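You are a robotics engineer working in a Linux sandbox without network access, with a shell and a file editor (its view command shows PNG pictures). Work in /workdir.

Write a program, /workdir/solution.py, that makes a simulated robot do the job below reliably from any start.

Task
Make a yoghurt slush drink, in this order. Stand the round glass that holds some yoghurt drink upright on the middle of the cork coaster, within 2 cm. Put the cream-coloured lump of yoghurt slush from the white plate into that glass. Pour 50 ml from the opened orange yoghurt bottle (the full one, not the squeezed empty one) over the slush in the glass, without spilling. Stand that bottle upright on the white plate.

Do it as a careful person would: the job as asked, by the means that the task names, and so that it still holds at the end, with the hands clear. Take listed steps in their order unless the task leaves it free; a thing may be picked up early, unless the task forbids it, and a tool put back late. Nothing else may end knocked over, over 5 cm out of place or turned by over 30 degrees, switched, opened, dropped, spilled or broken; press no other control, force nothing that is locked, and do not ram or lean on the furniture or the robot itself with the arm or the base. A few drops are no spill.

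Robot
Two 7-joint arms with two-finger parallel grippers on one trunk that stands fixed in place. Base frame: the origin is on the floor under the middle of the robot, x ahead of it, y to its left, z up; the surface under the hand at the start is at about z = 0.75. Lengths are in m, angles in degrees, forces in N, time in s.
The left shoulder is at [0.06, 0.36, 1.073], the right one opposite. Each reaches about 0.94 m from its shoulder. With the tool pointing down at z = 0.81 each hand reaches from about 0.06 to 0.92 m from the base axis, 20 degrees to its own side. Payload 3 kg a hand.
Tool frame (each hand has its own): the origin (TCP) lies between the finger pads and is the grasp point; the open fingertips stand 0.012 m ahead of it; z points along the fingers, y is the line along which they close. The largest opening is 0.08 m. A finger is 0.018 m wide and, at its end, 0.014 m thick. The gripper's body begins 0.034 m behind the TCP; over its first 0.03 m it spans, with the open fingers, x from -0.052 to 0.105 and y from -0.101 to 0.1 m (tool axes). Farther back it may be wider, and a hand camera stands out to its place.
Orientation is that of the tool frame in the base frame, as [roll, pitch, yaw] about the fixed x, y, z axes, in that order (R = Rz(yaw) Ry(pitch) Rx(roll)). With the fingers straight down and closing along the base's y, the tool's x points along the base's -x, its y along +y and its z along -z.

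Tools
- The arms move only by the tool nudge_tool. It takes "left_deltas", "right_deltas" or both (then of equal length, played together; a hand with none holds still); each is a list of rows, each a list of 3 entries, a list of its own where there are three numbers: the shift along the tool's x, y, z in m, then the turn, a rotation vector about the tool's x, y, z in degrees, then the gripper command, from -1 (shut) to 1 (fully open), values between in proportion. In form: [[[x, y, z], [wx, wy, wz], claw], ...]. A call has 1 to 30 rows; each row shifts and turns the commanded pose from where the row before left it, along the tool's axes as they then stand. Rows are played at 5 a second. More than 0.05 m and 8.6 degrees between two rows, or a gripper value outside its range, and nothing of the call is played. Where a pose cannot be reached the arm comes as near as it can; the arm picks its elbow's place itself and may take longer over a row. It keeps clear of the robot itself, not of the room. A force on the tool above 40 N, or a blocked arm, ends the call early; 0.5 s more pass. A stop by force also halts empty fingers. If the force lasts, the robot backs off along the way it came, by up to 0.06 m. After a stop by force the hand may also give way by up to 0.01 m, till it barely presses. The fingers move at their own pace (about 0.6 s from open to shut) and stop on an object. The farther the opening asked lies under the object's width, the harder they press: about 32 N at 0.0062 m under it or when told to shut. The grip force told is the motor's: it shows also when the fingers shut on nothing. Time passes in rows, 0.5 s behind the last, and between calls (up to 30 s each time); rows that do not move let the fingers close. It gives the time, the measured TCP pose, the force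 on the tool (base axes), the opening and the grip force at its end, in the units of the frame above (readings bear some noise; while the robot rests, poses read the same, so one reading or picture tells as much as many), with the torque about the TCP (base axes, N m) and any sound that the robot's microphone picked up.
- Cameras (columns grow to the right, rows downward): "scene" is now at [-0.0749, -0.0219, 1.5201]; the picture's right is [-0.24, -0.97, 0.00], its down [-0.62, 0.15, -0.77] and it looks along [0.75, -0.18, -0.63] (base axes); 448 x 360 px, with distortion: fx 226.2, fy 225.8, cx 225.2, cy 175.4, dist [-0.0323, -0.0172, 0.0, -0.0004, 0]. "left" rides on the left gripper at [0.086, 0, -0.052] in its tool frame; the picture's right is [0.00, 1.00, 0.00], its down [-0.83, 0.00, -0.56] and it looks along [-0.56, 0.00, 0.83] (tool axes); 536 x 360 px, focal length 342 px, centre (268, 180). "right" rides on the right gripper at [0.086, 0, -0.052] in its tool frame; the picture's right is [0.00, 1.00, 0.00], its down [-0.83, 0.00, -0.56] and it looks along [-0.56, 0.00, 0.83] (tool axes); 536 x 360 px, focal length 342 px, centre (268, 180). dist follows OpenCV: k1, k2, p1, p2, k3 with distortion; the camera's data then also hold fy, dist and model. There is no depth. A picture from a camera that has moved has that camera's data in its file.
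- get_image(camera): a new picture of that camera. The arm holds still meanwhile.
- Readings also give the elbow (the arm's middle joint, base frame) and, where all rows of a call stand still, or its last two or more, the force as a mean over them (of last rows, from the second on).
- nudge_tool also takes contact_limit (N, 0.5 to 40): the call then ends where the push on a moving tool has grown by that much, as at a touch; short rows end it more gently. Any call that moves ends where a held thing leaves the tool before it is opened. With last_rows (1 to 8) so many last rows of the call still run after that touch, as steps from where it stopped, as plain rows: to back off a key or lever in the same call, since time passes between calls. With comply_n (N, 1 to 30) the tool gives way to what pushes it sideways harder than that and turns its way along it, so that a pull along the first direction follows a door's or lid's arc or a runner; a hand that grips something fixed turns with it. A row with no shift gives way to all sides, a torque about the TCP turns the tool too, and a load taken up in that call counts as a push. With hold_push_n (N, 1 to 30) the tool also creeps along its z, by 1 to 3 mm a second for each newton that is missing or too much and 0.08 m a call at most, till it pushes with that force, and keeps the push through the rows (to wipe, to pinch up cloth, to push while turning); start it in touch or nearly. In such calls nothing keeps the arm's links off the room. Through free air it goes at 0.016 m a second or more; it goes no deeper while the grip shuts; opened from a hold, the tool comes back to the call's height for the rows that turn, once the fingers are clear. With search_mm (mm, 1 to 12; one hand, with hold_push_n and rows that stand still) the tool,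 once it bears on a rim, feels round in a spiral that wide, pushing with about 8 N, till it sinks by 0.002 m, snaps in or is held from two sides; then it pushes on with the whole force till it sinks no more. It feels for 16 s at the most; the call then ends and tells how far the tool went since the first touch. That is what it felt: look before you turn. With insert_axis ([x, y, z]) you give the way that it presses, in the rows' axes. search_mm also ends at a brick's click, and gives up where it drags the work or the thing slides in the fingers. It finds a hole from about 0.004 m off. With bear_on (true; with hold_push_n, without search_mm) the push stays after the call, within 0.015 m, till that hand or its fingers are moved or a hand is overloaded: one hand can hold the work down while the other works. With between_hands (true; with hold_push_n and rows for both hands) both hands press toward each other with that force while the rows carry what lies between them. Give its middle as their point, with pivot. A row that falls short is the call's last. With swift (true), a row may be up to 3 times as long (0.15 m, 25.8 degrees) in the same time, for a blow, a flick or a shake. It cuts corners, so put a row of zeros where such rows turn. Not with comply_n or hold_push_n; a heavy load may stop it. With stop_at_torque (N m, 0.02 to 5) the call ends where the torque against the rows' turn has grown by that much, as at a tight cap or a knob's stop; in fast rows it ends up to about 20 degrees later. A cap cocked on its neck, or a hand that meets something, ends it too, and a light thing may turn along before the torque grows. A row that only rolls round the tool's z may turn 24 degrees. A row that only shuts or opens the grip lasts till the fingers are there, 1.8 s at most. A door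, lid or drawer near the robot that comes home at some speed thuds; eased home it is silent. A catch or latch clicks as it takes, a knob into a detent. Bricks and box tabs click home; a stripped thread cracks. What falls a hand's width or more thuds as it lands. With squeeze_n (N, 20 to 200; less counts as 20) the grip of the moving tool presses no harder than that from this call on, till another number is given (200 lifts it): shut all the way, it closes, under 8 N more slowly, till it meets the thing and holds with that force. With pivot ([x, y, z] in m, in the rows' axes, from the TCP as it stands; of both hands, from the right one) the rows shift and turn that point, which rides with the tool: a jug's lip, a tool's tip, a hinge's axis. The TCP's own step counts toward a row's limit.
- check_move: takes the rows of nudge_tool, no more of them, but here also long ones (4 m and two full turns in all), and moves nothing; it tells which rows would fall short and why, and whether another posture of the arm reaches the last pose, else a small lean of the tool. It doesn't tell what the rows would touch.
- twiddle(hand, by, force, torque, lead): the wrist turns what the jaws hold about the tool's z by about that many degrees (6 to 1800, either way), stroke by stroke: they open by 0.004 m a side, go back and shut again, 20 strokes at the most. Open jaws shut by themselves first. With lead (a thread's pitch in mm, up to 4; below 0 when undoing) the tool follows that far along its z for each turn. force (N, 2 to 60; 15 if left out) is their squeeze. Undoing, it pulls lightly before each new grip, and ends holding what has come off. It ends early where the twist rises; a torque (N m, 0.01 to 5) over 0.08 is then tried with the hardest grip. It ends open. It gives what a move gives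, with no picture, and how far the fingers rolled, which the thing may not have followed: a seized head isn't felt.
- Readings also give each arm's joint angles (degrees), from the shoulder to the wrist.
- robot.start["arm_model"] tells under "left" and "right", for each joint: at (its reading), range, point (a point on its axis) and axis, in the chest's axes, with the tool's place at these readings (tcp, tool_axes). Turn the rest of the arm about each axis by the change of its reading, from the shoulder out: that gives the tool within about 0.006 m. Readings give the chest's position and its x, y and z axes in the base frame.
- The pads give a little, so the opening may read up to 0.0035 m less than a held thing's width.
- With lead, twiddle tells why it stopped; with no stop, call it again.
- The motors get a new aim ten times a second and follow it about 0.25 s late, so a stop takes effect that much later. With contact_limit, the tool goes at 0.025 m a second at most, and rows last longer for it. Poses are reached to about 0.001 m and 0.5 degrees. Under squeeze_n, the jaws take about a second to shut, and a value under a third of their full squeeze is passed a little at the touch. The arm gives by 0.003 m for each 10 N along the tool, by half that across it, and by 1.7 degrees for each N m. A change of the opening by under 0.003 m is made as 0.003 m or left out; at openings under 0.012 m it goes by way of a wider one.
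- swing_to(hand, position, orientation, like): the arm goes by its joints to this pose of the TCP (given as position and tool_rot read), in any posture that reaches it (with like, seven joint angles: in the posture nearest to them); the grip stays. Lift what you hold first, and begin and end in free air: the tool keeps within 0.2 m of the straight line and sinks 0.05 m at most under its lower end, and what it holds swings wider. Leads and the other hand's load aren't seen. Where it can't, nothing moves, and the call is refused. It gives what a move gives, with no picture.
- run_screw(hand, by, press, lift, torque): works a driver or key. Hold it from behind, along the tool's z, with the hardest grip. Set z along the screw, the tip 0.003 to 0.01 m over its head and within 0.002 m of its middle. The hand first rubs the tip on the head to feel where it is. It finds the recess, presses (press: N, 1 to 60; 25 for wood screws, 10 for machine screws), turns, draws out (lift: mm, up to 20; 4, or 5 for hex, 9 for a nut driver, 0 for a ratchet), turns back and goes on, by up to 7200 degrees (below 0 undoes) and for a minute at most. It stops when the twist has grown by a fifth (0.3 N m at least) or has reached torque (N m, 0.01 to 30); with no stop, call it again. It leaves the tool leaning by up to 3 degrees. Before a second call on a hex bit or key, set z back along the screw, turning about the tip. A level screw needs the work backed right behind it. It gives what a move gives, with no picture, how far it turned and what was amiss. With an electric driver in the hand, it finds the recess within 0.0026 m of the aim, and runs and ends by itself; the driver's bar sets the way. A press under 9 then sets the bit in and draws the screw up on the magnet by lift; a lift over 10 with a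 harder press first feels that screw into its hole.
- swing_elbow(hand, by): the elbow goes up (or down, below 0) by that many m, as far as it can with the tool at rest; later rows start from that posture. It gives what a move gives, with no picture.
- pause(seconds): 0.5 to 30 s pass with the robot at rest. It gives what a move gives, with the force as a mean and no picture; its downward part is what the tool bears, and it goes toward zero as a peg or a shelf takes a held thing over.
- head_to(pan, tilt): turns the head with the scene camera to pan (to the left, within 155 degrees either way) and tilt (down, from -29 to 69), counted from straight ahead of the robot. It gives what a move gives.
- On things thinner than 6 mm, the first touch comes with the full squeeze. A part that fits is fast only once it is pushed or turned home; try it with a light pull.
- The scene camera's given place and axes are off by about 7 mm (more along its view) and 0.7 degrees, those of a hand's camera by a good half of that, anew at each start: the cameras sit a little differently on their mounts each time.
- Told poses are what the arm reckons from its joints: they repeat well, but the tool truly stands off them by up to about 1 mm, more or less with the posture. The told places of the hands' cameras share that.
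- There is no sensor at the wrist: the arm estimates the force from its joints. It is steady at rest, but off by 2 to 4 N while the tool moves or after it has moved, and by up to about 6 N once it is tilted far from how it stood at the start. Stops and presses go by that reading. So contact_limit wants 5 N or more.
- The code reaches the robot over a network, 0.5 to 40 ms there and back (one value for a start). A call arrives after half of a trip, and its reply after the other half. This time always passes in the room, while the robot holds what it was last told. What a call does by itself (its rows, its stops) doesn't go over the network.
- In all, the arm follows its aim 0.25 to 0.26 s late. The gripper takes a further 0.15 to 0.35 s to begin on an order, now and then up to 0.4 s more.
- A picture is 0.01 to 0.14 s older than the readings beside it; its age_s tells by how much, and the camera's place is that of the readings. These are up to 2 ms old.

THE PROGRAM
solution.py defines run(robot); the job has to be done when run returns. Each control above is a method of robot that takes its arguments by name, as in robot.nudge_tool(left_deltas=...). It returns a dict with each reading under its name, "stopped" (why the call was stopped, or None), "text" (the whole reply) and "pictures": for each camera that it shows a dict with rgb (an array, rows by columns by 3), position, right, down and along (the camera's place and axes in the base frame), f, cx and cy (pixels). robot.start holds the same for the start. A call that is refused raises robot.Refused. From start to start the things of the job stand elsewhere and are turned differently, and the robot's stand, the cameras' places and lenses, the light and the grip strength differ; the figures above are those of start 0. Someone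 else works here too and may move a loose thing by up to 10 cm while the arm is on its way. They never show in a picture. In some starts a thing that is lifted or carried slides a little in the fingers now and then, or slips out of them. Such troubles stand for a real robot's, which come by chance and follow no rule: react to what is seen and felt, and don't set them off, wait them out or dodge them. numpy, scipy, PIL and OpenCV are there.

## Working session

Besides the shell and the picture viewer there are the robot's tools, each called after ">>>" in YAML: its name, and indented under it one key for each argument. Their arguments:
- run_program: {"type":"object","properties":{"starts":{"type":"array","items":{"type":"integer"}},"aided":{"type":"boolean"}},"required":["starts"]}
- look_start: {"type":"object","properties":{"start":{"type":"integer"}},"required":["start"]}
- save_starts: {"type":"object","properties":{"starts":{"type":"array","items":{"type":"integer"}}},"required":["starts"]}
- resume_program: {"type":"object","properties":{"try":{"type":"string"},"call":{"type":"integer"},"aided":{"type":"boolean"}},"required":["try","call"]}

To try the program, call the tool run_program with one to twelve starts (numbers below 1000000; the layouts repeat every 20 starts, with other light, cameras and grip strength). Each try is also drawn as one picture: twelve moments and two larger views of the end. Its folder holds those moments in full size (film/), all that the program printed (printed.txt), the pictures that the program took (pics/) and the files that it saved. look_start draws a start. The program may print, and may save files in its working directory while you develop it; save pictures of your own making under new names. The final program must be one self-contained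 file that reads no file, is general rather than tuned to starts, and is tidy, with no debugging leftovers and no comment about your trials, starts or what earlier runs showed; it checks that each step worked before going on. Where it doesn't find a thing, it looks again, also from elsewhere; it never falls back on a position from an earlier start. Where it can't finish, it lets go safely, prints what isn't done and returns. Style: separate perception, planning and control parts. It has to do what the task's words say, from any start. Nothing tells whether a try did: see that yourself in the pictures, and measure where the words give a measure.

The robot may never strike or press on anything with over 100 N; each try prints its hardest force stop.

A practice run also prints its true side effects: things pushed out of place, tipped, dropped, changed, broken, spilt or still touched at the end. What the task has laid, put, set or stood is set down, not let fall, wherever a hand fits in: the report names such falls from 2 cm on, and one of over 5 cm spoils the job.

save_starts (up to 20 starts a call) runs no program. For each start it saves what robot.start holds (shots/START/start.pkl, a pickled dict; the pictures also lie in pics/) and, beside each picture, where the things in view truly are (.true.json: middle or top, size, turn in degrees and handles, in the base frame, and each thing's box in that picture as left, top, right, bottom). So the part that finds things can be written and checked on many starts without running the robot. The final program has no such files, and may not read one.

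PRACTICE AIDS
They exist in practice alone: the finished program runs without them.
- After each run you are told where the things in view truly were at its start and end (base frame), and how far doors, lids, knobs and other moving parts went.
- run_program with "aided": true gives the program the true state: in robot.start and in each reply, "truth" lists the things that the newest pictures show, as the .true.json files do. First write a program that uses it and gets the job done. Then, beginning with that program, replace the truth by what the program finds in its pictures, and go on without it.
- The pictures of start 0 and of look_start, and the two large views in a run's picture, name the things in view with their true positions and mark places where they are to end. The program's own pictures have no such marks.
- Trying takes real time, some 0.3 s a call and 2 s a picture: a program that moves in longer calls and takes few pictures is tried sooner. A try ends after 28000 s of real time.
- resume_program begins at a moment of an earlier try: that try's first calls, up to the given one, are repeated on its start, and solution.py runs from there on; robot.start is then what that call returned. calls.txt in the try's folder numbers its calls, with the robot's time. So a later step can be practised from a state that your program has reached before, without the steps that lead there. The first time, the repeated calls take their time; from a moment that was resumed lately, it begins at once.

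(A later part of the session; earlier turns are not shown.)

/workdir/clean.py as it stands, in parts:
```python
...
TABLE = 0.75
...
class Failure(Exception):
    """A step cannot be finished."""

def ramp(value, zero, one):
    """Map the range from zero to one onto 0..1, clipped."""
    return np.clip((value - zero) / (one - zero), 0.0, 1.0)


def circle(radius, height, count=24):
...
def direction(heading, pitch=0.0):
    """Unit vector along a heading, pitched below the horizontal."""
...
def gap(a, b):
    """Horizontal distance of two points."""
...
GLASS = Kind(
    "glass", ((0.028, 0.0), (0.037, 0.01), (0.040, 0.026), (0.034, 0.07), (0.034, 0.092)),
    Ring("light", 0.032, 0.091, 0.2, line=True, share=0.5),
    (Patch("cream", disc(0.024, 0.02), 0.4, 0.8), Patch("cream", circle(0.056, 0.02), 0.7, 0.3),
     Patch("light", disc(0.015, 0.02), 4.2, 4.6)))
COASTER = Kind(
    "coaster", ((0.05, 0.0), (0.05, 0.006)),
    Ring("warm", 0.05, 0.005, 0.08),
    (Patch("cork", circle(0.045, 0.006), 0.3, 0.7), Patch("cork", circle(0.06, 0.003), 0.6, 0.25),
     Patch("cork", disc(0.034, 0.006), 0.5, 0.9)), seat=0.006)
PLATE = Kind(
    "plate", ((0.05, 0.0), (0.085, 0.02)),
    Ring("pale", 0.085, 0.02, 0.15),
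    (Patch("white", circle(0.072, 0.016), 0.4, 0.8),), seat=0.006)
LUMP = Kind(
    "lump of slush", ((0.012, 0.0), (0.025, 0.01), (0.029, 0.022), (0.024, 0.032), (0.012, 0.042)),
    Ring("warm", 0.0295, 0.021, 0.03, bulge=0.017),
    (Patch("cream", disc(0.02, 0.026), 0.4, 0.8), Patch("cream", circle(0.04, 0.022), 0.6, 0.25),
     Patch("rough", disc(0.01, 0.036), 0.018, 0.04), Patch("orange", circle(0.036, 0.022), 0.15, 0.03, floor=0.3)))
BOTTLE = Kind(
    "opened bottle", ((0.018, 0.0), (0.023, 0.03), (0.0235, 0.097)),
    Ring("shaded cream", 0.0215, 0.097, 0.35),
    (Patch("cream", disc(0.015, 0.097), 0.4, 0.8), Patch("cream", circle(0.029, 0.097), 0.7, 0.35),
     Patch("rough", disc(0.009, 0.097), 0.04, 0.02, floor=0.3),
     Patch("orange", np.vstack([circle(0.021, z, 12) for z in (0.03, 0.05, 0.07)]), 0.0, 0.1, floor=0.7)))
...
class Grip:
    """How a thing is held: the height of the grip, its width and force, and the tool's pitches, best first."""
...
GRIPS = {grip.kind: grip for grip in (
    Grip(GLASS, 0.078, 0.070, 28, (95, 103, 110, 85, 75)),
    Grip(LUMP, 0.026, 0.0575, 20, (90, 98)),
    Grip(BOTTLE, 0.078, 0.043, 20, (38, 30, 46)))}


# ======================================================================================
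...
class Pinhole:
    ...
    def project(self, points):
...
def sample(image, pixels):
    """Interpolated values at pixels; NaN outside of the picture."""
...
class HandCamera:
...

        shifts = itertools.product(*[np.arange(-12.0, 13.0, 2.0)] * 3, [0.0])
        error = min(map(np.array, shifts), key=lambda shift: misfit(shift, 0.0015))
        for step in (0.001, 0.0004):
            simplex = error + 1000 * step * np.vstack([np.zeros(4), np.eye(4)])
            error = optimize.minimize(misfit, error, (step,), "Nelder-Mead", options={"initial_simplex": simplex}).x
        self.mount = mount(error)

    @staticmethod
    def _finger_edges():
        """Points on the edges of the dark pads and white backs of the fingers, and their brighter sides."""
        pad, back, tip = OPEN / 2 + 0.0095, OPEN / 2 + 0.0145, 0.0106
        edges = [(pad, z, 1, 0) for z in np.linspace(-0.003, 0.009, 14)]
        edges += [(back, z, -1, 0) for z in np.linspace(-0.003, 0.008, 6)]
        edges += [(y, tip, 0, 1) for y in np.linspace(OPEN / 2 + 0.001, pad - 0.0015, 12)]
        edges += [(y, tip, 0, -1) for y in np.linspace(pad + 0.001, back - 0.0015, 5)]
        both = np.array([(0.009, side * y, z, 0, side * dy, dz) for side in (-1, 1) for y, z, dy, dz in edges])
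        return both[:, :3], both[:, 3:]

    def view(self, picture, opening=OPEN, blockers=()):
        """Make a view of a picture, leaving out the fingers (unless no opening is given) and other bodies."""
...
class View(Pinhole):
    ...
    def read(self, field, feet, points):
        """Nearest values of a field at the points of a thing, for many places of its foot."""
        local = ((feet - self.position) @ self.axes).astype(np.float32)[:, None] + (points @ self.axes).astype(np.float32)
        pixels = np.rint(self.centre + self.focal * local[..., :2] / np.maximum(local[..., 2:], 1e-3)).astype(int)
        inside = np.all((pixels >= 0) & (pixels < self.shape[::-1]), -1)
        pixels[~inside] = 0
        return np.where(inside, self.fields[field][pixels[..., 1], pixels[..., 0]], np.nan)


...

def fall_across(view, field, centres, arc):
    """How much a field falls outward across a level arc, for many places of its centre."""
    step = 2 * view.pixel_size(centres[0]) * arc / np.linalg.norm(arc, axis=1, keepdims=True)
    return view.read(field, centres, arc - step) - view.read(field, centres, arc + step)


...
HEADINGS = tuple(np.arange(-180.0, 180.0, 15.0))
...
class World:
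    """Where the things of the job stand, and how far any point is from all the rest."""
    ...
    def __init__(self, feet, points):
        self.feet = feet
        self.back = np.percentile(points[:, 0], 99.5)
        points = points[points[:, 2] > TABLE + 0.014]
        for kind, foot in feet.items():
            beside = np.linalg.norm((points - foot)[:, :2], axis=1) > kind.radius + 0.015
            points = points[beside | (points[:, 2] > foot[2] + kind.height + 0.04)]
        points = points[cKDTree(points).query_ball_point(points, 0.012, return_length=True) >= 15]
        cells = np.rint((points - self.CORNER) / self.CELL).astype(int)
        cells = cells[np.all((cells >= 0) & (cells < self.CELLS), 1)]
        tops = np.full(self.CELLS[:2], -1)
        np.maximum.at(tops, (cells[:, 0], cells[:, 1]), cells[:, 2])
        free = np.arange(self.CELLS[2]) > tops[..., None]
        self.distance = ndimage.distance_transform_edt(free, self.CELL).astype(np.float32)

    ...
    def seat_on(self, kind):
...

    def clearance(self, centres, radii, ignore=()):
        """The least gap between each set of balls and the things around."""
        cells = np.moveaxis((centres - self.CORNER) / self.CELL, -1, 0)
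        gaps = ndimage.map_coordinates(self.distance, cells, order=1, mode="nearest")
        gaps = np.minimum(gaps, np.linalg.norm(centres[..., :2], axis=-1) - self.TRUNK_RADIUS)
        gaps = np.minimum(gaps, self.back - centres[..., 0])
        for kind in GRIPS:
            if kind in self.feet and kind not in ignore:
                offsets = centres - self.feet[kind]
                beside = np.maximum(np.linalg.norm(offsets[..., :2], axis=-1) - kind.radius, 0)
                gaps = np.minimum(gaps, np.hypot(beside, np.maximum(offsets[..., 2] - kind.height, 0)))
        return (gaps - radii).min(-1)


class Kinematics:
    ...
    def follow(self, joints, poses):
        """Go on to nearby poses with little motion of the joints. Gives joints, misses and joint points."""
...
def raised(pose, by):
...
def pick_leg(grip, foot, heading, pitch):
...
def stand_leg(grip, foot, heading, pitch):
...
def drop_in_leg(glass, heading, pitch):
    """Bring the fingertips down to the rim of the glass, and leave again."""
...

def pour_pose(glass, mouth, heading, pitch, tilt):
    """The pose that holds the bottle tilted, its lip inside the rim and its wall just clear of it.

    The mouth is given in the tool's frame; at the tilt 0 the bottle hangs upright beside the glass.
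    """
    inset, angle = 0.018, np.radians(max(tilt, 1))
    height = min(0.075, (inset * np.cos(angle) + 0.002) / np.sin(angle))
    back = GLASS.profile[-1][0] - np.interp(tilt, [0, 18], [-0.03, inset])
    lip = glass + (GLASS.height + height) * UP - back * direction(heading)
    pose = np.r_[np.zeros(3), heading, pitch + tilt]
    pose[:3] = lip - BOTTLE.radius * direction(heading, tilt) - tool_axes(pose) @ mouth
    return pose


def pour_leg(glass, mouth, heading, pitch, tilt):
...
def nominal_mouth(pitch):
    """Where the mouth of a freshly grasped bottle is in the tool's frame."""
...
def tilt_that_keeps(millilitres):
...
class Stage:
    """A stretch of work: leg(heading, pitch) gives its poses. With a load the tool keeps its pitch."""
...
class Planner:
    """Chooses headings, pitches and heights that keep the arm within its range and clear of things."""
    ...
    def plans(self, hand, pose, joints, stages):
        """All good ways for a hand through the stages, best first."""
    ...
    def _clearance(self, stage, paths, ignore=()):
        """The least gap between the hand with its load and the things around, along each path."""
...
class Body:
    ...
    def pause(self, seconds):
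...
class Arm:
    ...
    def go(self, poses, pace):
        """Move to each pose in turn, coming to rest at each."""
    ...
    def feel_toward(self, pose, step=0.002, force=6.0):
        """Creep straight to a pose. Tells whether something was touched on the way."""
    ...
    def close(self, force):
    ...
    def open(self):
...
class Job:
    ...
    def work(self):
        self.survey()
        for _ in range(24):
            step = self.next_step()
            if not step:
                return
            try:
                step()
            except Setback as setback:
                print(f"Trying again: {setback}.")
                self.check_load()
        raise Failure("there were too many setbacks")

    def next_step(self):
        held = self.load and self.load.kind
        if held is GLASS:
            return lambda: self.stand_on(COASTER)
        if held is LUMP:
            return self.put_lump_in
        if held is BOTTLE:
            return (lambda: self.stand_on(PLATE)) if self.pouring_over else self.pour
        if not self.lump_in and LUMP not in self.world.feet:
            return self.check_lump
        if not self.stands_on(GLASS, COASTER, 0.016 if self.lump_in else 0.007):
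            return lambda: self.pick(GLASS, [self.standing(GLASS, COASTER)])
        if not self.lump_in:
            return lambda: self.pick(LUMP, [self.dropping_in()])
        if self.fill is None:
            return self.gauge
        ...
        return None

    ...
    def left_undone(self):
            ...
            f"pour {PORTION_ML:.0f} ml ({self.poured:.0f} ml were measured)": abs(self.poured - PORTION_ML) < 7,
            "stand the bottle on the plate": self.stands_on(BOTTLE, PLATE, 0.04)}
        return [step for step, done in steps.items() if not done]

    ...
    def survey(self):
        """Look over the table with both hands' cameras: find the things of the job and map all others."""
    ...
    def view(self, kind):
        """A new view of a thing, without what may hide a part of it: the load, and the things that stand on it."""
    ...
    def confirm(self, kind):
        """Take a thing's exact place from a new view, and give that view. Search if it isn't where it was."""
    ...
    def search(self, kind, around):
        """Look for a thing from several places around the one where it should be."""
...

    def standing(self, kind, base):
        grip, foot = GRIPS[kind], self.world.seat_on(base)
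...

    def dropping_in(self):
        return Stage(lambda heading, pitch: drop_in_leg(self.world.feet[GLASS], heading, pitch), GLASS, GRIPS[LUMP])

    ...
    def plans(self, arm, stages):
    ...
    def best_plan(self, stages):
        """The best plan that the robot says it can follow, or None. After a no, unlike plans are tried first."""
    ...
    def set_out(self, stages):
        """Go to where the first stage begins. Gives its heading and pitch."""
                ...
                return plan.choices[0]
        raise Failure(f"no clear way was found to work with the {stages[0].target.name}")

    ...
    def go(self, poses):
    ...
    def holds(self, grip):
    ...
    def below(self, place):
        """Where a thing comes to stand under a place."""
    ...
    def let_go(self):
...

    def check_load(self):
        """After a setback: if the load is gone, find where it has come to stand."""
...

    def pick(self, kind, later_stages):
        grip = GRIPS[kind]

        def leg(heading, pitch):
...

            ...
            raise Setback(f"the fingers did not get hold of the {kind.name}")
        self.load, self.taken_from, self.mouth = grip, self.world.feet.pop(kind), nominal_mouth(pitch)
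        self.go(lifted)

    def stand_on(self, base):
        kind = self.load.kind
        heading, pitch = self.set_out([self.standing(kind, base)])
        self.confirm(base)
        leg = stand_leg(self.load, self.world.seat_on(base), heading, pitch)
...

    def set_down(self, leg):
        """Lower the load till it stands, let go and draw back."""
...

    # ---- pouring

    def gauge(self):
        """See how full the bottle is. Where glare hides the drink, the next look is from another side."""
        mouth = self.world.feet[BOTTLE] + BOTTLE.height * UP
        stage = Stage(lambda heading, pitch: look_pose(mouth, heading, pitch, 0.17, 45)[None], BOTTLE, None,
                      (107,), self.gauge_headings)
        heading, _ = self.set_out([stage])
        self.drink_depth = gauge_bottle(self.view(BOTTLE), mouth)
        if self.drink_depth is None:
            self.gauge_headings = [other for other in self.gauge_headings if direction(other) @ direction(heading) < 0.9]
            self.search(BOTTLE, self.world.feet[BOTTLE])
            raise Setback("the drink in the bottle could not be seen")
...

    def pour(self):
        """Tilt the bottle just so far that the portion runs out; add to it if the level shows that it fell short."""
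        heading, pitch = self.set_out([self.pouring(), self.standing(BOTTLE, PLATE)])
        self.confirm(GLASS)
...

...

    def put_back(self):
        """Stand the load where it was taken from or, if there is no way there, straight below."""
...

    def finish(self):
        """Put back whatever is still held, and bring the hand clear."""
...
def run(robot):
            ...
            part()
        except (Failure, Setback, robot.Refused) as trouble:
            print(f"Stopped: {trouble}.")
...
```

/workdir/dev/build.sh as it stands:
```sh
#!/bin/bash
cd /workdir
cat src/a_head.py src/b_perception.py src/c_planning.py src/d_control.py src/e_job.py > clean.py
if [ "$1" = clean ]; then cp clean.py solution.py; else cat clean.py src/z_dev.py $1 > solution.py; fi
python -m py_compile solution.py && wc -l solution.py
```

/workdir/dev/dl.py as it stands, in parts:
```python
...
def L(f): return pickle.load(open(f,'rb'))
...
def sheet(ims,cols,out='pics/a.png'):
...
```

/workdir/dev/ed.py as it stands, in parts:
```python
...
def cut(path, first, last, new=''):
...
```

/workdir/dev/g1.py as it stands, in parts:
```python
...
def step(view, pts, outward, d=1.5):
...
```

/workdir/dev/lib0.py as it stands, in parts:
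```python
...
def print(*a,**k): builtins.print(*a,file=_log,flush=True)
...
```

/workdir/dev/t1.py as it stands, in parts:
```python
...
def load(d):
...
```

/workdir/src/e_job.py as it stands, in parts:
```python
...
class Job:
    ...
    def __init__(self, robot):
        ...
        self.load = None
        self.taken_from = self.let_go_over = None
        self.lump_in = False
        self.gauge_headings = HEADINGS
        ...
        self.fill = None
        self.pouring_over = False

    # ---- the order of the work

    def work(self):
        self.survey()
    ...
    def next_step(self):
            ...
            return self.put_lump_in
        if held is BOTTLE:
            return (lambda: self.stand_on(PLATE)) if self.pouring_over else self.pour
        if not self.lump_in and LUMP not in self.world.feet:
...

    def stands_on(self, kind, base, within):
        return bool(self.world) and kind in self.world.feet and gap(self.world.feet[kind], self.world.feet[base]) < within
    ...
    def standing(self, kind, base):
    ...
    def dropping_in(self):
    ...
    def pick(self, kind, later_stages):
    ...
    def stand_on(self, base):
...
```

View /workdir/pics/a.png

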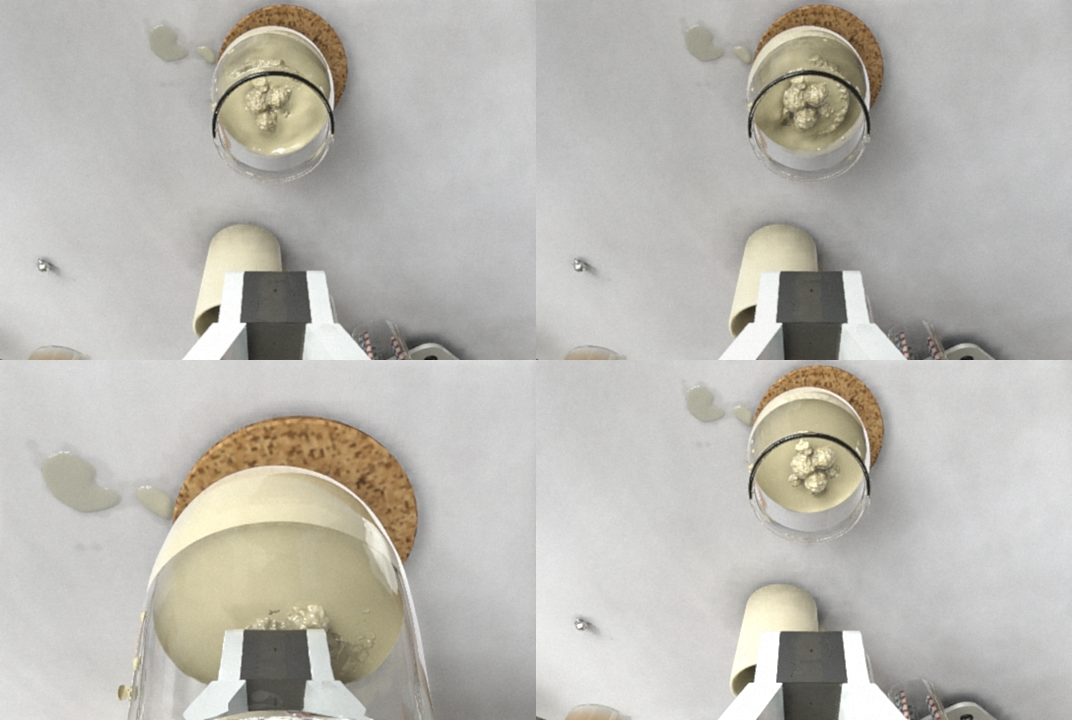

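```bash
cd /workdir && dev/build.sh >/dev/null && tail -22 runs/020_start36/log.txt | cut -c1-170; cat dev/dl.py; cat dev/pv.py | head -50
```

```text
    t117.6 r n3 [0.6322, -0.1511, 0.8933] w 0.0801 F [1.0, -0.2, 1.3] q [11, 24, 9, 114, -6, 42, -111] 
    t118.9 r n4 [0.6352, -0.1528, 0.9635] w 0.0801 F [2.7, -1.3, 1.5] q [10, 18, 10, 112, -4, 51, -112] 
  plans left n=36 0.0s 0.2
  plans right n=45 0.0s 0.01
  plans right n=45 0.0s 0.01
PLAN right (0.01, [[-45.0, 90.0]], 'z', array([0.963, 1.008, 1.008])) 22:53:31
    t120.1 r n3 [0.6513, -0.1704, 1.0077] w 0.0801 F [0.3, -0.1, 1.2] q [8, 16, 10, 108, -3, 56, -116] 
  p26 spot glass 0.015 (1.0, array([ 0.625, -0.155,  0.756]), array([-0.5, -2.2]))
  plans left n=11 0.0s 0.15
  plans right n=0 0.0s []
  plans right n=22 0.0s 0.12
PLAN right (0.12, [[-90.0, 90.0]], 'z', array([1.008, 1.2  , 1.2  ])) 22:53:42
    t124.6 r n19 [0.3589, -0.5583, 1.2014] w 0.0801 F [1.4, 0.3, 1.9] q [-15, -38, -14, 134, -8, 84, -115] 
  plans left n=11 0.0s 0.15
PLAN left (0.15, [[210.0, 107.0]], 'z', array([1.2  , 0.943, 0.943])) 22:54:10
    t128.3 l n16 [0.6546, 0.3824, 0.943] w 0.0801 F [-1.2, -2.0, -0.5] q [20, 13, -22, 128, -8, 25, 36] 
MEASURE p27 gauge 7.1 fill 103.7 tilt 66.6
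  plans left n=0 0.0s []
  plans right n=0 0.0s []
  plans left n=23 0.0s 0.12
PLAN left (0.12, [[225.0, 90.0]], 'z', array([0.943, 1.2  , 1.2  ])) 22:54:38
    t132.1 l n16 [0.3601, 0.5591, 1.2006] w 0.0801 F [3.8, -2.4, -2.1] q [6, -43, -28, 133, -19, 86, 31] 
import sys; sys.path.insert(0,'/workdir'); sys.path.insert(0,'/workdir/dev')
import pickle,glob,os,numpy as np,cv2
from PIL import Image
import clean as S
np.set_printoptions(precision=4,suppress=True,linewidth=200)
def L(f): return pickle.load(open(f,'rb'))
_C={}
def cams(run):
    if run not in _C:
        f=f'{run}/cams.pkl'; st=L(f'{run}/start.pkl'); out={h:S.HandCamera(st,h) for h in S.HANDS}
        if os.path.exists(f):
            for h,(g,p,a) in L(f).items(): out[h].gains=g; out[h].mount=S.Pinhole(p,a,st['pictures'][h])
        else:
            ds=[L(x) for x in sorted(glob.glob(f'{run}/p[0-9][0-9].pkl'))[:15]]
            for h in S.HANDS: out[h].calibrate([d['pic'] for d in ds if d['hand']==h])
            pickle.dump({h:(c.gains,c.mount.position,c.mount.axes) for h,c in out.items()},open(f,'wb'))
        _C[run]=out
    return _C[run]
def view(f,run=None,blockers=()):
    d=L(f); h=d['hand']; v=cams(run or os.path.dirname(f))[h].view(d['pic'],d['read'][h+'_grip_width'],blockers)
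    return d,v
def crop(im,x0,y0,x1,y1,s,curves=(),gamma=1.0,tag=''):
    im=np.ascontiguousarray(im[y0:y1,x0:x1]); 
    if im.ndim==2: im=np.repeat(im[...,None],3,2)
    im=(255*(np.clip(im,0,255)/255.)**gamma).astype(np.uint8); im=cv2.resize(im,None,fx=s,fy=s,interpolation=cv2.INTER_CUBIC)
    for px,col in curves:
        for p in (px-[x0,y0]+0.5)*s-0.5:
            if np.isfinite(p).all() and abs(p).max()<5000: cv2.circle(im,(int(round(p[0])),int(round(p[1]))),1,col,-1)
    cv2.putText(im,tag,(2,12),0,0.42,(255,0,0),1)
    return im
def sheet(ims,cols,out='pics/a.png'):
    ims=list(ims)
    while len(ims)%cols: ims.append(ims[0]*0)
    Image.fromarray(np.vstack([np.hstack(ims[i:i+cols]) for i in range(0,len(ims),cols)])).save(out)
import sys,pickle,glob,numpy as np,cv2
from PIL import Image
run=sys.argv[1]; sz=int(sys.argv[2]) if len(sys.argv)>2 else 300; cols=int(sys.argv[3]) if len(sys.argv)>3 else 4
pat=sys.argv[4] if len(sys.argv)>4 else 'p*_*.pkl'
fs=sorted(glob.glob(f'{run}/{pat}'),key=lambda f:(f.split('/')[-1][4]!='r',f)); ims=[]
for f in fs:
    im=pickle.load(open(f,'rb'))['pic']['rgb']; n=f.split('/')[-1][:-4]
    im=im[::-1,::-1][:,88:448] if n[4]=='r' else im[:,88:448]
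    im=cv2.resize(np.ascontiguousarray(im),(sz,sz),interpolation=cv2.INTER_AREA); cv2.putText(im,n,(2,12),0,0.45,(255,0,0),1); ims.append(im)
while len(ims)%cols: ims.append(ims[0]*0)
Image.fromarray(np.vstack([np.hstack(ims[i:i+cols]) for i in range(0,len(ims),cols)])).save('pics/a.png')
```

View /workdir/runs/020_start36/film.png

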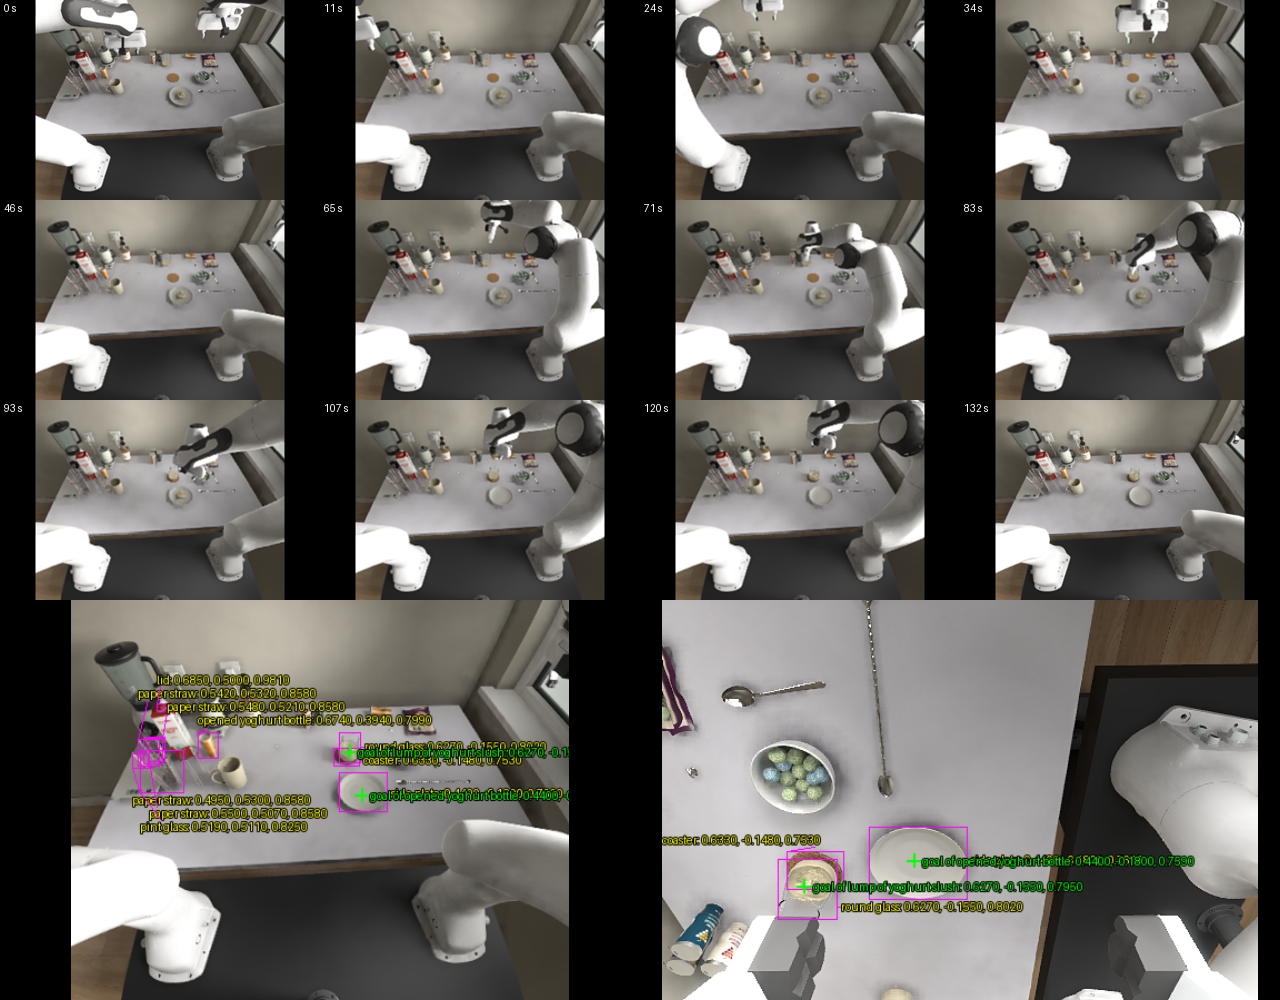

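```bash
cd /workdir && cat > dev/q1.py <<'EOF'
from dl import *
import time
def setup(run):
    feet,pts=L(run+'/world.pkl'); st=L(run+'/start.pkl')
    K={k.name:k for k in S.KINDS}
    w=S.World({K[n]:v for n,v in feet.items()},pts)
    return st,w,S.Planner(st,w),pts
def bottle_stages(w,pitches=None):
    w.feet[S.GLASS]=w.seat_on(S.COASTER); w.feet.pop(S.LUMP,None)
    g=S.GRIPS[S.BOTTLE]; tilt=S.tilt_that_keeps(103-65)
    return [S.Stage(lambda h,p:S.pick_leg(g,w.feet[S.BOTTLE],h,p),S.BOTTLE,None,pitches or g.pitches),
        S.Stage(lambda h,p:S.pour_leg(w.feet[S.GLASS],S.nominal_mouth(p),h,p,tilt),S.GLASS,g),
        S.Stage(lambda h,p:S.stand_leg(g,w.seat_on(S.PLATE),h,p),S.BOTTLE,g)]
if __name__=='__main__':
  for run in sys.argv[1:]:
    st,w,P,pts=setup(run); stages=bottle_stages(w)
    print(run,w.feet[S.BOTTLE],w.back)
    g=S.GRIPS[S.BOTTLE]
    for p in (30,38,46,54,62):
        legs=np.array([stages[0].leg(h,p) for h in S.HEADINGS])
        print(p,{int(h):(int(c*1e3),int(c2*1e3)) for h,c,c2 in zip(S.HEADINGS,P._clearance(stages[0],legs,(S.BOTTLE,)),P._clearance(stages[0],legs[:,1:],(S.BOTTLE,))) if c2>-0.01})
    for pose,q in (([0.6546,0.3824,0.943,210,107],[20,13,-22,128,-8,25,36]),([0.36,0.559,1.2,225,90],[6,-43,-28,133,-19,86,31]),([0.36,0.559,1.2,0,90],None)):
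        if q is None:
            q=np.array(st['left_joint angles'])[None]; a=np.r_[st['left_position'],0,90]
            for x in np.linspace(a,pose,12): q,m,_=P.arms['left'].follow(q,x[None])
            q=q[0]
        for n in (1,2,3):
            pl=P.plans('left',np.array(pose,float),np.array(q,float),stages[:n]); print(pose[3],n,len(pl),[ (round(x.cost,1),x.choices.tolist()) for x in pl[:3]])
EOF
python dev/q1.py runs/020_start36 runs/019_start16 2>&1 | sed 's/np.float64//g'
```

```text
runs/020_start36 [0.6744 0.3935 0.75  ] 0.9923875774422504
30 {75: (-2, -2), 90: (-26, 3)}
38 {75: (-4, -4), 90: (-28, 12)}
46 {75: (-8, -8), 90: (-9, 11), 150: (-3, 1)}
54 {30: (-8, -8), 90: (4, 4), 105: (-6, -6), 135: (9, 9), 150: (4, 4)}
62 {15: (-3, -3), 30: (2, 2), 90: (-9, -9), 105: (-8, -8), 120: (-1, -1), 135: (10, 10), 150: (-1, -1)}
210 1 0 []
210 2 0 []
210 3 0 []
225 1 0 []
225 2 0 []
225 3 0 []
0 1 0 []
0 2 0 []
0 3 0 []
runs/019_start16 [0.6744 0.3903 0.75  ] 0.9892871692765705
30 {75: (-3, -3), 90: (5, 15), 105: (-19, -2)}
38 {75: (-5, -5), 90: (9, 13), 105: (-2, 7), 150: (-8, -8)}
46 {75: (-9, -9), 90: (10, 10), 105: (17, 18), 150: (2, 2)}
54 {15: (-9, -9), 30: (-5, -5), 90: (2, 2), 105: (3, 3), 120: (8, 8), 135: (10, 10), 150: (5, 5)}
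62 {15: (0, 0), 30: (4, 4), 45: (-5, -5), 105: (-9, -9), 120: (0, 0), 135: (12, 12), 150: (0, 0)}
210 1 4 [((1.1), [[105.0, 46.0]]), ((1.9), [[90.0, 46.0]]), ((1.9), [[90.0, 38.0]])]
210 2 17 [((2.0), [[105.0, 46.0], [15.0, 46.0]]), ((2.1), [[105.0, 46.0], [30.0, 46.0]]), ((2.9), [[105.0, 46.0], [45.0, 46.0]])]
210 3 53 [((2.3), [[105.0, 46.0], [15.0, 46.0], [-45.0, 46.0]]), ((2.5), [[105.0, 46.0], [15.0, 46.0], [-60.0, 46.0]]), ((2.6), [[105.0, 46.0], [15.0, 46.0], [-75.0, 46.0]])]
225 1 4 [((0.9), [[105.0, 46.0]]), ((1.6), [[90.0, 38.0]]), ((1.6), [[90.0, 46.0]])]
225 2 2 [((3.4), [[105.0, 46.0], [255.0, 46.0]]), ((5.0), [[90.0, 46.0], [255.0, 46.0]])]
225 3 10 [((3.9), [[105.0, 46.0], [255.0, 46.0], [225.0, 46.0]]), ((3.9), [[105.0, 46.0], [255.0, 46.0], [210.0, 46.0]]), ((3.9), [[105.0, 46.0], [255.0, 46.0], [195.0, 46.0]])]
0 1 0 []
0 2 0 []
0 3 0 []
```

```bash
cd /workdir && cat > dev/q2.py <<'EOF'
from q1 import *
ims=[]
for run in sys.argv[1:]:
    st,w,P,pts=setup(run)
    top=(w.distance==0).sum(2)*10.0
    sub=top[80:225,150:320]
    im=cv2.applyColorMap((sub/350*255).clip(0,255).astype(np.uint8),cv2.COLORMAP_JET)[...,::-1].copy(); im[sub==0]=235
    im=cv2.resize(im,None,fx=4,fy=4,interpolation=cv2.INTER_NEAREST)
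    for k,f in w.feet.items():
        c=(f-w.CORNER)/w.CELL; cv2.circle(im,(int((c[1]-150+.5)*4),int((c[0]-80+.5)*4)),int(k.radius/0.005*4),(0,0,0),1)
    ims.append(np.ascontiguousarray(im[::-1,::-1]))
sheet(ims,2)
EOF
python dev/q2.py runs/020_start36 runs/019_start16
```

```text
(no output)
```

View /workdir/pics/a.png

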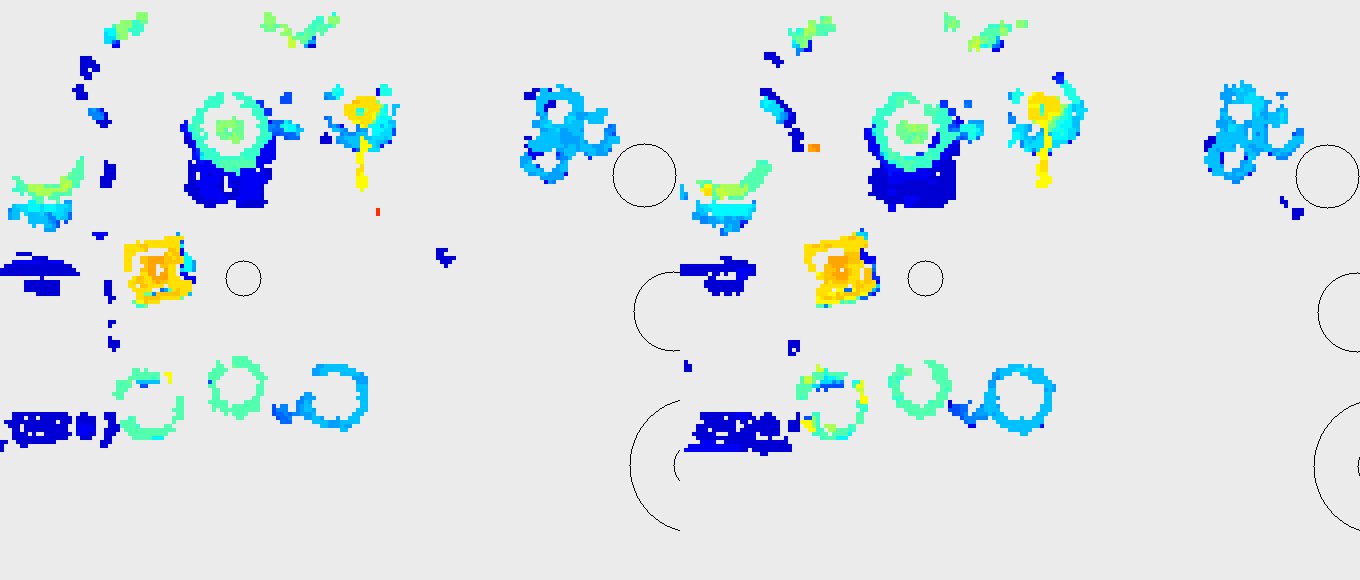

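```bash
cd /workdir && cat > dev/q3.py <<'EOF'
from dl import *
from scipy.spatial import cKDTree
from scipy.sparse.csgraph import connected_components
K={k.name:k for k in S.KINDS}
W={}
for f in sorted(glob.glob('runs/*/world.pkl')):
    feet,p=L(f)
    p=p[p[:,2]>S.TABLE+0.014]
    for n,foot in feet.items():
        k=K[n]; beside=np.linalg.norm((p-foot)[:,:2],axis=1)>k.radius+0.015
        p=p[beside|(p[:,2]>foot[2]+k.height+0.04)]
    p=p[cKDTree(p).query_ball_point(p,0.012,return_length=True)>=15]
    W[f.split('/')[1]]=(p,feet['plate'])
print(len(W),sorted({int(n.split('start')[1])%20 for n in W}))
T={n:cKDTree(p-f) for n,(p,f) in W.items()}
rows=[]
for n,(p,f) in W.items():
    q=p[(p[:,2]>S.TABLE+0.05)]
    allt=cKDTree(p)
    vox,inv=np.unique(np.rint(q/0.005).astype(int),axis=0,return_inverse=True)
    t=cKDTree(vox*0.005); c,lab=connected_components(t.sparse_distance_matrix(t,0.015)); lab=lab[inv.ravel()]
    for i in range(c):
        m=q[lab==i]
        if len(m)>400: continue
        sup=np.mean([np.median(T[o].query(m-f)[0])<0.012 for o in W if o.split('start')[1]!=n.split('start')[1]])
        rows.append((n,len(m),np.ptp(m,axis=0).max(),m.mean(0)-[0,f[1]+0.18,S.TABLE],sup,np.median(allt.query_ball_point(m,0.03,return_length=True)),np.median(allt.query_ball_point(m,0.05,return_length=True))))
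ph=[r for r in rows if r[4]<0.25]; re=[r for r in rows if r[4]>=0.5]
print('phantom',len(ph),'real',len(re))
for name,rs in (('ph',ph),('re',re)):
    for j,l in ((1,'n'),(5,'n30'),(6,'n50')): print(name,l,np.percentile([r[j] for r in rs],[5,25,50,75,90,100]))
print('phantoms in the work area')
for r in ph:
    if r[3][0]<0.85 and -0.3<r[3][1]<0.42: print(r[0],r[1],round(r[2],3),r[3].round(2),r[5],r[6])
print('small real')
import collections
print(collections.Counter([tuple((r[3]/0.04).round()*0.04) for r in re if r[6]<120]).most_common(20))
EOF
python dev/q3.py 2>&1 | sed 's/np.float64//g' | cut -c1-900
```

```text
28 [0, 1, 2, 4, 5, 6, 7, 9, 11, 12, 13, 16, 18]
phantom 119 real 535
ph n [ 12.9  18.   27.   44.   81.  318. ]
ph n30 [ 15.   29.   50.   75.  132.6 195.5]
ph n50 [ 16.   71.  165.  395.  583.6 768. ]
re n [  5.   28.   70.  187.  282.6 399. ]
re n30 [ 35.    79.   148.   221.75 328.8  683.  ]
re n50 [  69.4  220.5  340.5  816.  1145.2 1945. ]
phantoms in the work area
007_start0 14 0.009 [0.54 0.26 0.05] 54.0 362.5
007_start0 17 0.008 [0.56 0.41 0.06] 17.0 71.0
007_start22 20 0.008 [0.49 0.26 0.05] 47.0 192.5
007_start22 44 0.013 [0.57 0.4  0.07] 61.0 61.0
008_start0 37 0.015 [0.54 0.26 0.06] 54.0 377.0
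008_start0 54 0.018 [0.58 0.25 0.06] 67.0 470.5
010_start0 20 0.008 [0.54 0.26 0.05] 81.0 375.0
010_start0 104 0.043 [0.59 0.25 0.06] 195.5 696.5
017_start27 56 0.029 [0.51 0.41 0.07] 61.5 80.0
017_start4 40 0.027 [0.51 0.41 0.07] 46.0 71.0
017_start6 45 0.034 [0.52 0.41 0.07] 55.0 105.0
017_start9 13 0.007 [0.52 0.41 0.06] 31.0 84.0
018_start45 15 0.009 [0.54 0.29 0.06] 42.0 515.0
018_start58 15 0.012 [0.55 0.28 0.06] 40.0 272.0
018_start62 8 0.004 [0.49 0.26 0.06] 43.0 193.5
018_start62 19 0.009 [0.85 0.29 0.14] 24.0 175.0
020_start36 43 0.028 [0.57 0.39 0.07] 70.0 114.0
020_start36 16 0.007 [0.76 0.22 0.28] 16.0 16.0
small real
[(((0.48), (0.52), (0.2)), 13), (((0.52), (0.48), (0.2)), 10), (((0.56), (0.48), (0.2)), 10), (((0.56), (0.52), (0.08)), 5), (((1.0), (0.52), (0.16)), 4), (((0.84), (0.24), (0.2)), 3), (((0.48), (0.56), (0.2)), 3), (((0.52), (0.52), (0.2)), 2), (((1.04), (0.56), (0.08)), 2), (((0.76), (0.64), (0.12)), 2), (((0.96), (0.56), (0.04)), 1), (((0.52), (0.56), (0.16)), 1), (((0.56), (0.48), (0.16)), 1), (((1.0), (0.56), (0.08)), 1), (((0.96), (0.2), (0.12)), 1), (((0.96), (0.32), (0.08)), 1), (((0.96), (0.56), (0.08)), 1), (((0.56), (0.52), (0.16)), 1)]
```

```bash
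cd /workdir && cat > dev/q4.py <<'EOF'
from dl import *
# difference statistic on the saved pairs
def light(f): 
    im=cv2.imread(f).astype(np.float32); return np.log(cv2.GaussianBlur(im,(0,0),0.8).mean(2)+13)
yy,xx=np.mgrid[:360,:536]; r=np.hypot(xx-272,yy-108)
for tag in ('before','out','after'):
    L4=[light(f'runs/030_start26/v_{tag}{i}.png') for i in range(4)]
    for i,j in ((0,1),(0,2),(0,3),(1,3)):
        d=cv2.GaussianBlur(L4[i]-L4[j],(0,0),1.0)
        print(tag,i,j,d[r<40].std().round(4),d[(r>90)&(r<110)].std().round(4),d[r<40].mean().round(4))
EOF
python dev/q4.py
```

```text
before 0 1 0.1431 0.009 0.1669
before 0 2 0.1833 0.0101 0.1815
before 0 3 0.1433 0.0056 0.0226
before 1 3 0.1594 0.0092 -0.1444
out 0 1 0.041 0.0085 0.0765
out 0 2 0.0422 0.009 0.0637
out 0 3 0.0449 0.0094 -0.0242
out 1 3 0.0215 0.0065 -0.1007
after 0 1 0.0087 0.0052 0.0117
after 0 2 0.0098 0.0053 0.0452
after 0 3 0.0083 0.0051 0.0296
after 1 3 0.0067 0.0049 0.0178
```

```bash
cd /workdir && python - <<'EOF'
import sys; sys.path.insert(0,'dev')
from ed import *
sub(A,'''    Grip(BOTTLE, 0.078, 0.043, 20, (38, 30, 46)))}
''','''    Grip(BOTTLE, 0.078, 0.043, 20, (38, 30, 46)))}
BOTTLE_FROM_ABOVE = Grip(BOTTLE, 0.078, 0.043, 20, (90, 100, 80, 70))
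''')
sub(B,'''def fall_across(''','''def shows_sloshing(first, second, glass):
    """Whether two views from one place differ more over the drink in a glass than around it."""
    change = cv2.GaussianBlur(first.fields["light"] - second.fields["light"], (0, 0), 1.0)

    def spread(radii, height):
        return np.nanstd(sample(change, first.project(glass + np.vstack([circle(r, height, 60) for r in radii]))))

    return spread(np.arange(0.005, 0.03, 0.003), 0.05) > 0.03 + spread(np.arange(0.06, 0.08, 0.003), 0.02)


def fall_across(''')
sub(C,'''        self.feet = feet
        self.back''','''        self.feet = feet
        self.marks = cKDTree(points[:, :2])
        self.back''')
sub(C,'''        points = points[cKDTree(points).query_ball_point(points, 0.012, return_length=True) >= 15]
''','''        for reach, count in ((0.012, 15), (0.05, 40)):
            points = points[cKDTree(points).query(points, [count])[0][:, 0] < reach]
''')
sub(C,'''    def clearance(self, centres''','''    def open_place(self):
        """The barest place on the table between the plate, the coaster and the bottle."""
        corners = (PLATE, COASTER, BOTTLE)
        shares = np.array([(a, b, 20 - a - b) for a in range(21) for b in range(21 - a)]) / 20
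        places = shares @ [self.feet[kind][:2] for kind in corners]
        rooms = [np.linalg.norm(places - self.feet[kind][:2], axis=1) - kind.radius for kind in corners]
        return np.r_[places[np.min(rooms + [self.marks.query(places)[0]], 0).argmax()], TABLE]

    def clearance(self, centres''')
sub(C,'''def pour_pose(''','''def dip_leg(glass, heading, pitch):
    """Bring the fingertips down into the glass, onto the floating slush, and leave again."""
    look, near, low, *_ = drop_in_leg(glass, heading, pitch)
    return np.array([look, near, low, raised(low, -0.044), near, look])


def pour_pose(''')
sub(A,'''def ramp(''','''class NoWay(Failure):
    """There is no clear way to a thing."""


def ramp(''')
sub(J,'''        self.taken_from = self.let_go_over = None
''','''        self.safe_place = self.let_go_over = None
''')
sub(J,'''        self.pouring_over = False

''','''        self.pouring_over = False
        self.dips = 0
        self.at_rest = False

''')
cut(J,'''        if held is BOTTLE:
            return (lambda''','''    def stands_on(''','''        if self.load is BOTTLE_FROM_ABOVE:
            return self.put_back
        if held is BOTTLE:
            return (lambda: self.stand_on(PLATE)) if self.pouring_over else self.pour
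        if not self.lump_in and LUMP not in self.world.feet:
            return self.check_lump
        if not self.stands_on(GLASS, COASTER, 0.018 if self.lump_in else 0.007):
            return lambda: self.pick(GRIPS[GLASS], [self.standing(GRIPS[GLASS], self.world.seat_on(COASTER))])
        if self.fill is None:
            return self.gauge
        if not self.lump_in:
            return lambda: self.pick(GRIPS[LUMP], [self.dropping_in()])
        if not (self.pouring_over and self.stands_on(BOTTLE, PLATE, 0.03)):
            return self.fetch_bottle
        return None if self.at_rest else self.settle

''')
EOF
cat dev/ed.py; grep -n "def stands_on" -B8 -A3 src/e_job.py
```

```text
def sub(path, old, new):
    s=open(path).read(); assert s.count(old)==1,(path,old[:60],s.count(old)); open(path,'w').write(s.replace(old,new))
def cut(path, first, last, new=''):
    s=open(path).read(); i=s.index(first); j=s.index(last,i) if last else len(s); open(path,'w').write(s[:i]+new+s[j:])
A,B,C,D,J=['/workdir/src/'+n+'.py' for n in 'a_head b_perception c_planning d_control e_job'.split()]
62-        if self.fill is None:
63-            return self.gauge
64-        if not self.lump_in:
65-            return lambda: self.pick(GRIPS[LUMP], [self.dropping_in()])
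66-        if not (self.pouring_over and self.stands_on(BOTTLE, PLATE, 0.03)):
67-            return self.fetch_bottle
68-        return None if self.at_rest else self.settle
69-
70:    def stands_on(self, kind, base, within):
71-        return bool(self.world) and kind in self.world.feet and gap(self.world.feet[kind], self.world.feet[base]) < within
72-
73-    @property
```

```bash
cd /workdir && python - <<'EOF'
import sys; sys.path.insert(0,'dev')
from ed import *
sub(J,'''            return self.gauge
''','''            return lambda: self.with_room(self.gauge)
''')
sub(J,'''            return self.fetch_bottle
''','''            return lambda: self.with_room(self.fetch_bottle)
''')
sub(J,'''        return bool(self.world) and kind in self.world.feet and gap(self.world.feet[kind], self.world.feet[base]) < within
''','''        feet = self.world.feet if self.world else {}
        return kind in feet and gap(feet[kind], feet[base]) < within
''')
sub(J,'''self.stands_on(BOTTLE, PLATE, 0.04)}''','''self.stands_on(BOTTLE, PLATE, 0.04),
            "let the drink come to rest": self.at_rest}''')
cut(J,'''    def standing(self''','''    def dropping_in''','''    @staticmethod
    def standing(grip, foot):
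        return Stage(lambda heading, pitch: stand_leg(grip, foot, heading, pitch), grip.kind, grip)

''')
sub(J,'''        raise Failure(f"no clear way was found''','''        raise NoWay(f"no clear way was found''')
sub(J,'''    def pick(self, kind, later_stages):
        grip = GRIPS[kind]
''','''    def pick(self, grip, later_stages):
        kind = grip.kind
''')
sub(J,'''self.load, self.taken_from, self.mouth =''','''self.load, self.safe_place, self.mouth =''')
sub(J,'''        heading, pitch = self.set_out([self.standing(kind, base)])
''','''        heading, pitch = self.set_out([self.standing(self.load, self.world.seat_on(base))])
''')
sub(J,'''    # ---- pouring

''','''    # ---- pouring

    def with_room(self, step):
        """Take a step with the bottle. If it is too hemmed in for that, take it from above to stand it in the open."""
        try:
            step()
        except NoWay:
            place = self.world.open_place()
            self.pick(BOTTLE_FROM_ABOVE, [self.standing(BOTTLE_FROM_ABOVE, place)])
            self.safe_place = place

''')
sub(J,'''            self.gauge_headings = [other for other in self.gauge_headings if direction(other) @ direction(heading) < 0.9]
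''','''            others = [other for other in self.gauge_headings if direction(other) @ direction(heading) < 0.9]
            self.gauge_headings = others or HEADINGS
''')
sub(J,'''    def pour(self):
''','''    def fetch_bottle(self):
        pouring = [] if self.pouring_over else [self.pouring()]
        self.pick(GRIPS[BOTTLE], pouring + [self.standing(GRIPS[BOTTLE], self.world.seat_on(PLATE))])

    def pour(self):
''')
sub(J,'''[self.pouring(), self.standing(BOTTLE, PLATE)])''','''[self.pouring(), self.standing(self.load, self.world.seat_on(PLATE))])''')
cut(J,'''    def put_back(self):''','''    def finish(self)''','''    def settle(self):
        """See whether the drink has come to rest. If the slush keeps rocking in it, steady it with the fingertips."""
        def leg(heading, pitch):
            return dip_leg(self.world.feet[GLASS], heading, pitch)

        heading, pitch = self.set_out([Stage(leg, GLASS, None, (90,))])
        self.body.pause(2.0)
        first = self.confirm(GLASS)
        self.body.pause(0.5)
        self.at_rest = not shows_sloshing(first, self.view(GLASS), self.world.feet[GLASS])
        if self.at_rest:
            return
        if self.dips == 4:
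            raise Failure("the slush does not come to rest")
        self.dips += 1
        look, near, low, deep, *_ = leg(heading, pitch)
        self.arm.close(GRIPS[LUMP].force)
        self.go(low)
        if not self.arm.feel_toward(deep, 0.004):
            self.body.pause(4.0)
        self.arm.feel_toward(raised(self.arm.pose, 0.01), 0.001)
        self.go([near, look])
        self.arm.open()

    def put_back(self):
        """Stand the load in its safe place or, if there is no way there, straight below."""
        plan = self.best_plan([self.standing(self.load, self.safe_place)])
        if plan:
            self.go(plan.route)
        foot = self.safe_place if plan else self.below(self.arm.pose)
        self.set_down(stand_leg(self.load, foot, *self.arm.pose[3:]))

''')
sub(J,'''        except (Failure, Setback, robot.Refused) as trouble:''','''        except Exception as trouble:''')
EOF
dev/build.sh; grep -n "taken_from" src/*.py; awk 'length>120{print FILENAME": "FNR}' src/[a-e]*.py
```

```text
1477 solution.py
src/b_perception.py: 138
```

```bash
cd /workdir && python - <<'EOF'
import sys; sys.path.insert(0,'dev')
from ed import *
cut(J,'''        self.survey()
        for _''','''    def next_step''','''        self.survey()
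        step = self.next_step()
        for _ in range(40):
            if not step:
                return
            try:
                step()
                step = self.next_step()
            except Setback as setback:
                print(f"Trying again: {setback}.")
                step = self.recover
        raise Failure("there were too many setbacks")

''')
cut(J,'''    def check_load(self):''','''    def pick(''','''    def recover(self):
        """After a setback, bring an empty hand up. If it has lost its load, find where that has come to stand."""
        self.body.pause(1.5)
        lost = self.load and self.load.kind
        if lost and self.holds(self.load):
            return
        if lost:
            self.let_go()
        if lost in (GLASS, BOTTLE):
            self.world.feet[lost] = self.let_go_over
        self.go(raised(self.arm.pose, max(0.0, TABLE + 0.17 - self.arm.pose[2])))
        self.arm.open()
        if lost in (GLASS, BOTTLE):
            self.search(lost, self.let_go_over)

''')
sub(B,'''        local = ((feet - self.position) @ self.axes).astype(np.float32)[:, None] + (points @ self.axes).astype(np.float32)
''','''        bases, offsets = (feet - self.position) @ self.axes, points @ self.axes
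        local = bases.astype(np.float32)[:, None] + offsets.astype(np.float32)
''')
EOF
dev/build.sh; ls shots | head -30 | tr '\n' ' '; ls shots/0 shots/0/pics; python - <<'EOF'
import json,glob
for s in range(20):
    T={}
    for f in glob.glob(f'/workdir/shots/{s}/pics/*.true.json'):
        d=json.load(open(f)); d=d if isinstance(d,list) else d.get('things',d)
        for t in d: T[t['name']]=t
    print(s,[ (T[k]['centre'][:2] if k in T else None) for k in ('side plate','round glass','coaster','opened yoghurt bottle')])
EOF
```

```text
1483 solution.py
0 1 10 11 12 13 14 15 16 17 18 19 2 3 4 5 6 7 8 9 shots/0:
pics
start.pkl

shots/0/pics:
000_left.json
000_left.png
000_left.true.json
000_right.json
000_right.png
000_right.true.json
000_scene.json
000_scene.png
000_scene.true.json
0 [[0.49, -0.23], [0.852, -0.159], [0.58, 0.002], [0.754, 0.256]]
1 [[0.49, -0.18], [0.852, -0.109], [0.35, 0.136], [0.784, 0.063]]
2 [[0.44, -0.23], [0.802, -0.159], [0.565, 0.09], [0.706, -0.084]]
3 [[0.49, -0.18], [0.852, -0.109], [0.746, 0.036], [0.514, 0.131]]
4 [[0.44, -0.08], [0.802, -0.009], [0.649, -0.069], [0.617, 0.128]]
5 [[0.44, -0.13], [0.802, -0.059], [0.658, -0.002], [0.703, 0.109]]
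6 [[0.44, -0.18], [0.802, -0.109], [0.368, 0.17], [0.779, 0.166]]
7 [[0.44, -0.08], [0.802, -0.009], [0.556, 0.094], [0.744, 0.119]]
8 [[0.44, -0.18], [0.802, -0.109], [0.624, -0.106], [0.69, 0.279]]
9 [[0.44, -0.13], [0.802, -0.059], [0.473, 0.099], [0.661, 0.357]]
10 [[0.44, -0.23], [0.802, -0.159], [0.639, -0.094], [0.604, 0.065]]
11 [[0.44, -0.18], [0.802, -0.109], [0.366, 0.032], [0.677, 0.316]]
12 [[0.44, -0.18], [0.802, -0.109], [0.4, 0.115], [0.623, 0.208]]
13 [[0.44, -0.18], [0.802, -0.109], [0.557, 0.023], [0.695, 0.401]]
14 [[0.49, -0.13], [0.852, -0.059], [0.413, 0.154], [0.743, 0.312]]
15 [[0.44, -0.18], [0.802, -0.109], [0.67, -0.095], [0.623, 0.116]]
16 [[0.44, -0.18], [0.802, -0.109], [0.633, -0.148], [0.674, 0.394]]
17 [[0.49, -0.28], [0.852, -0.209], [0.382, -0.084], [0.706, 0.15]]
18 [[0.44, -0.08], [0.802, -0.009], [0.296, 0.117], [0.519, 0.135]]
19 [[0.49, -0.13], [0.852, -0.059], [0.489, 0.14], [0.833, 0.157]]
```

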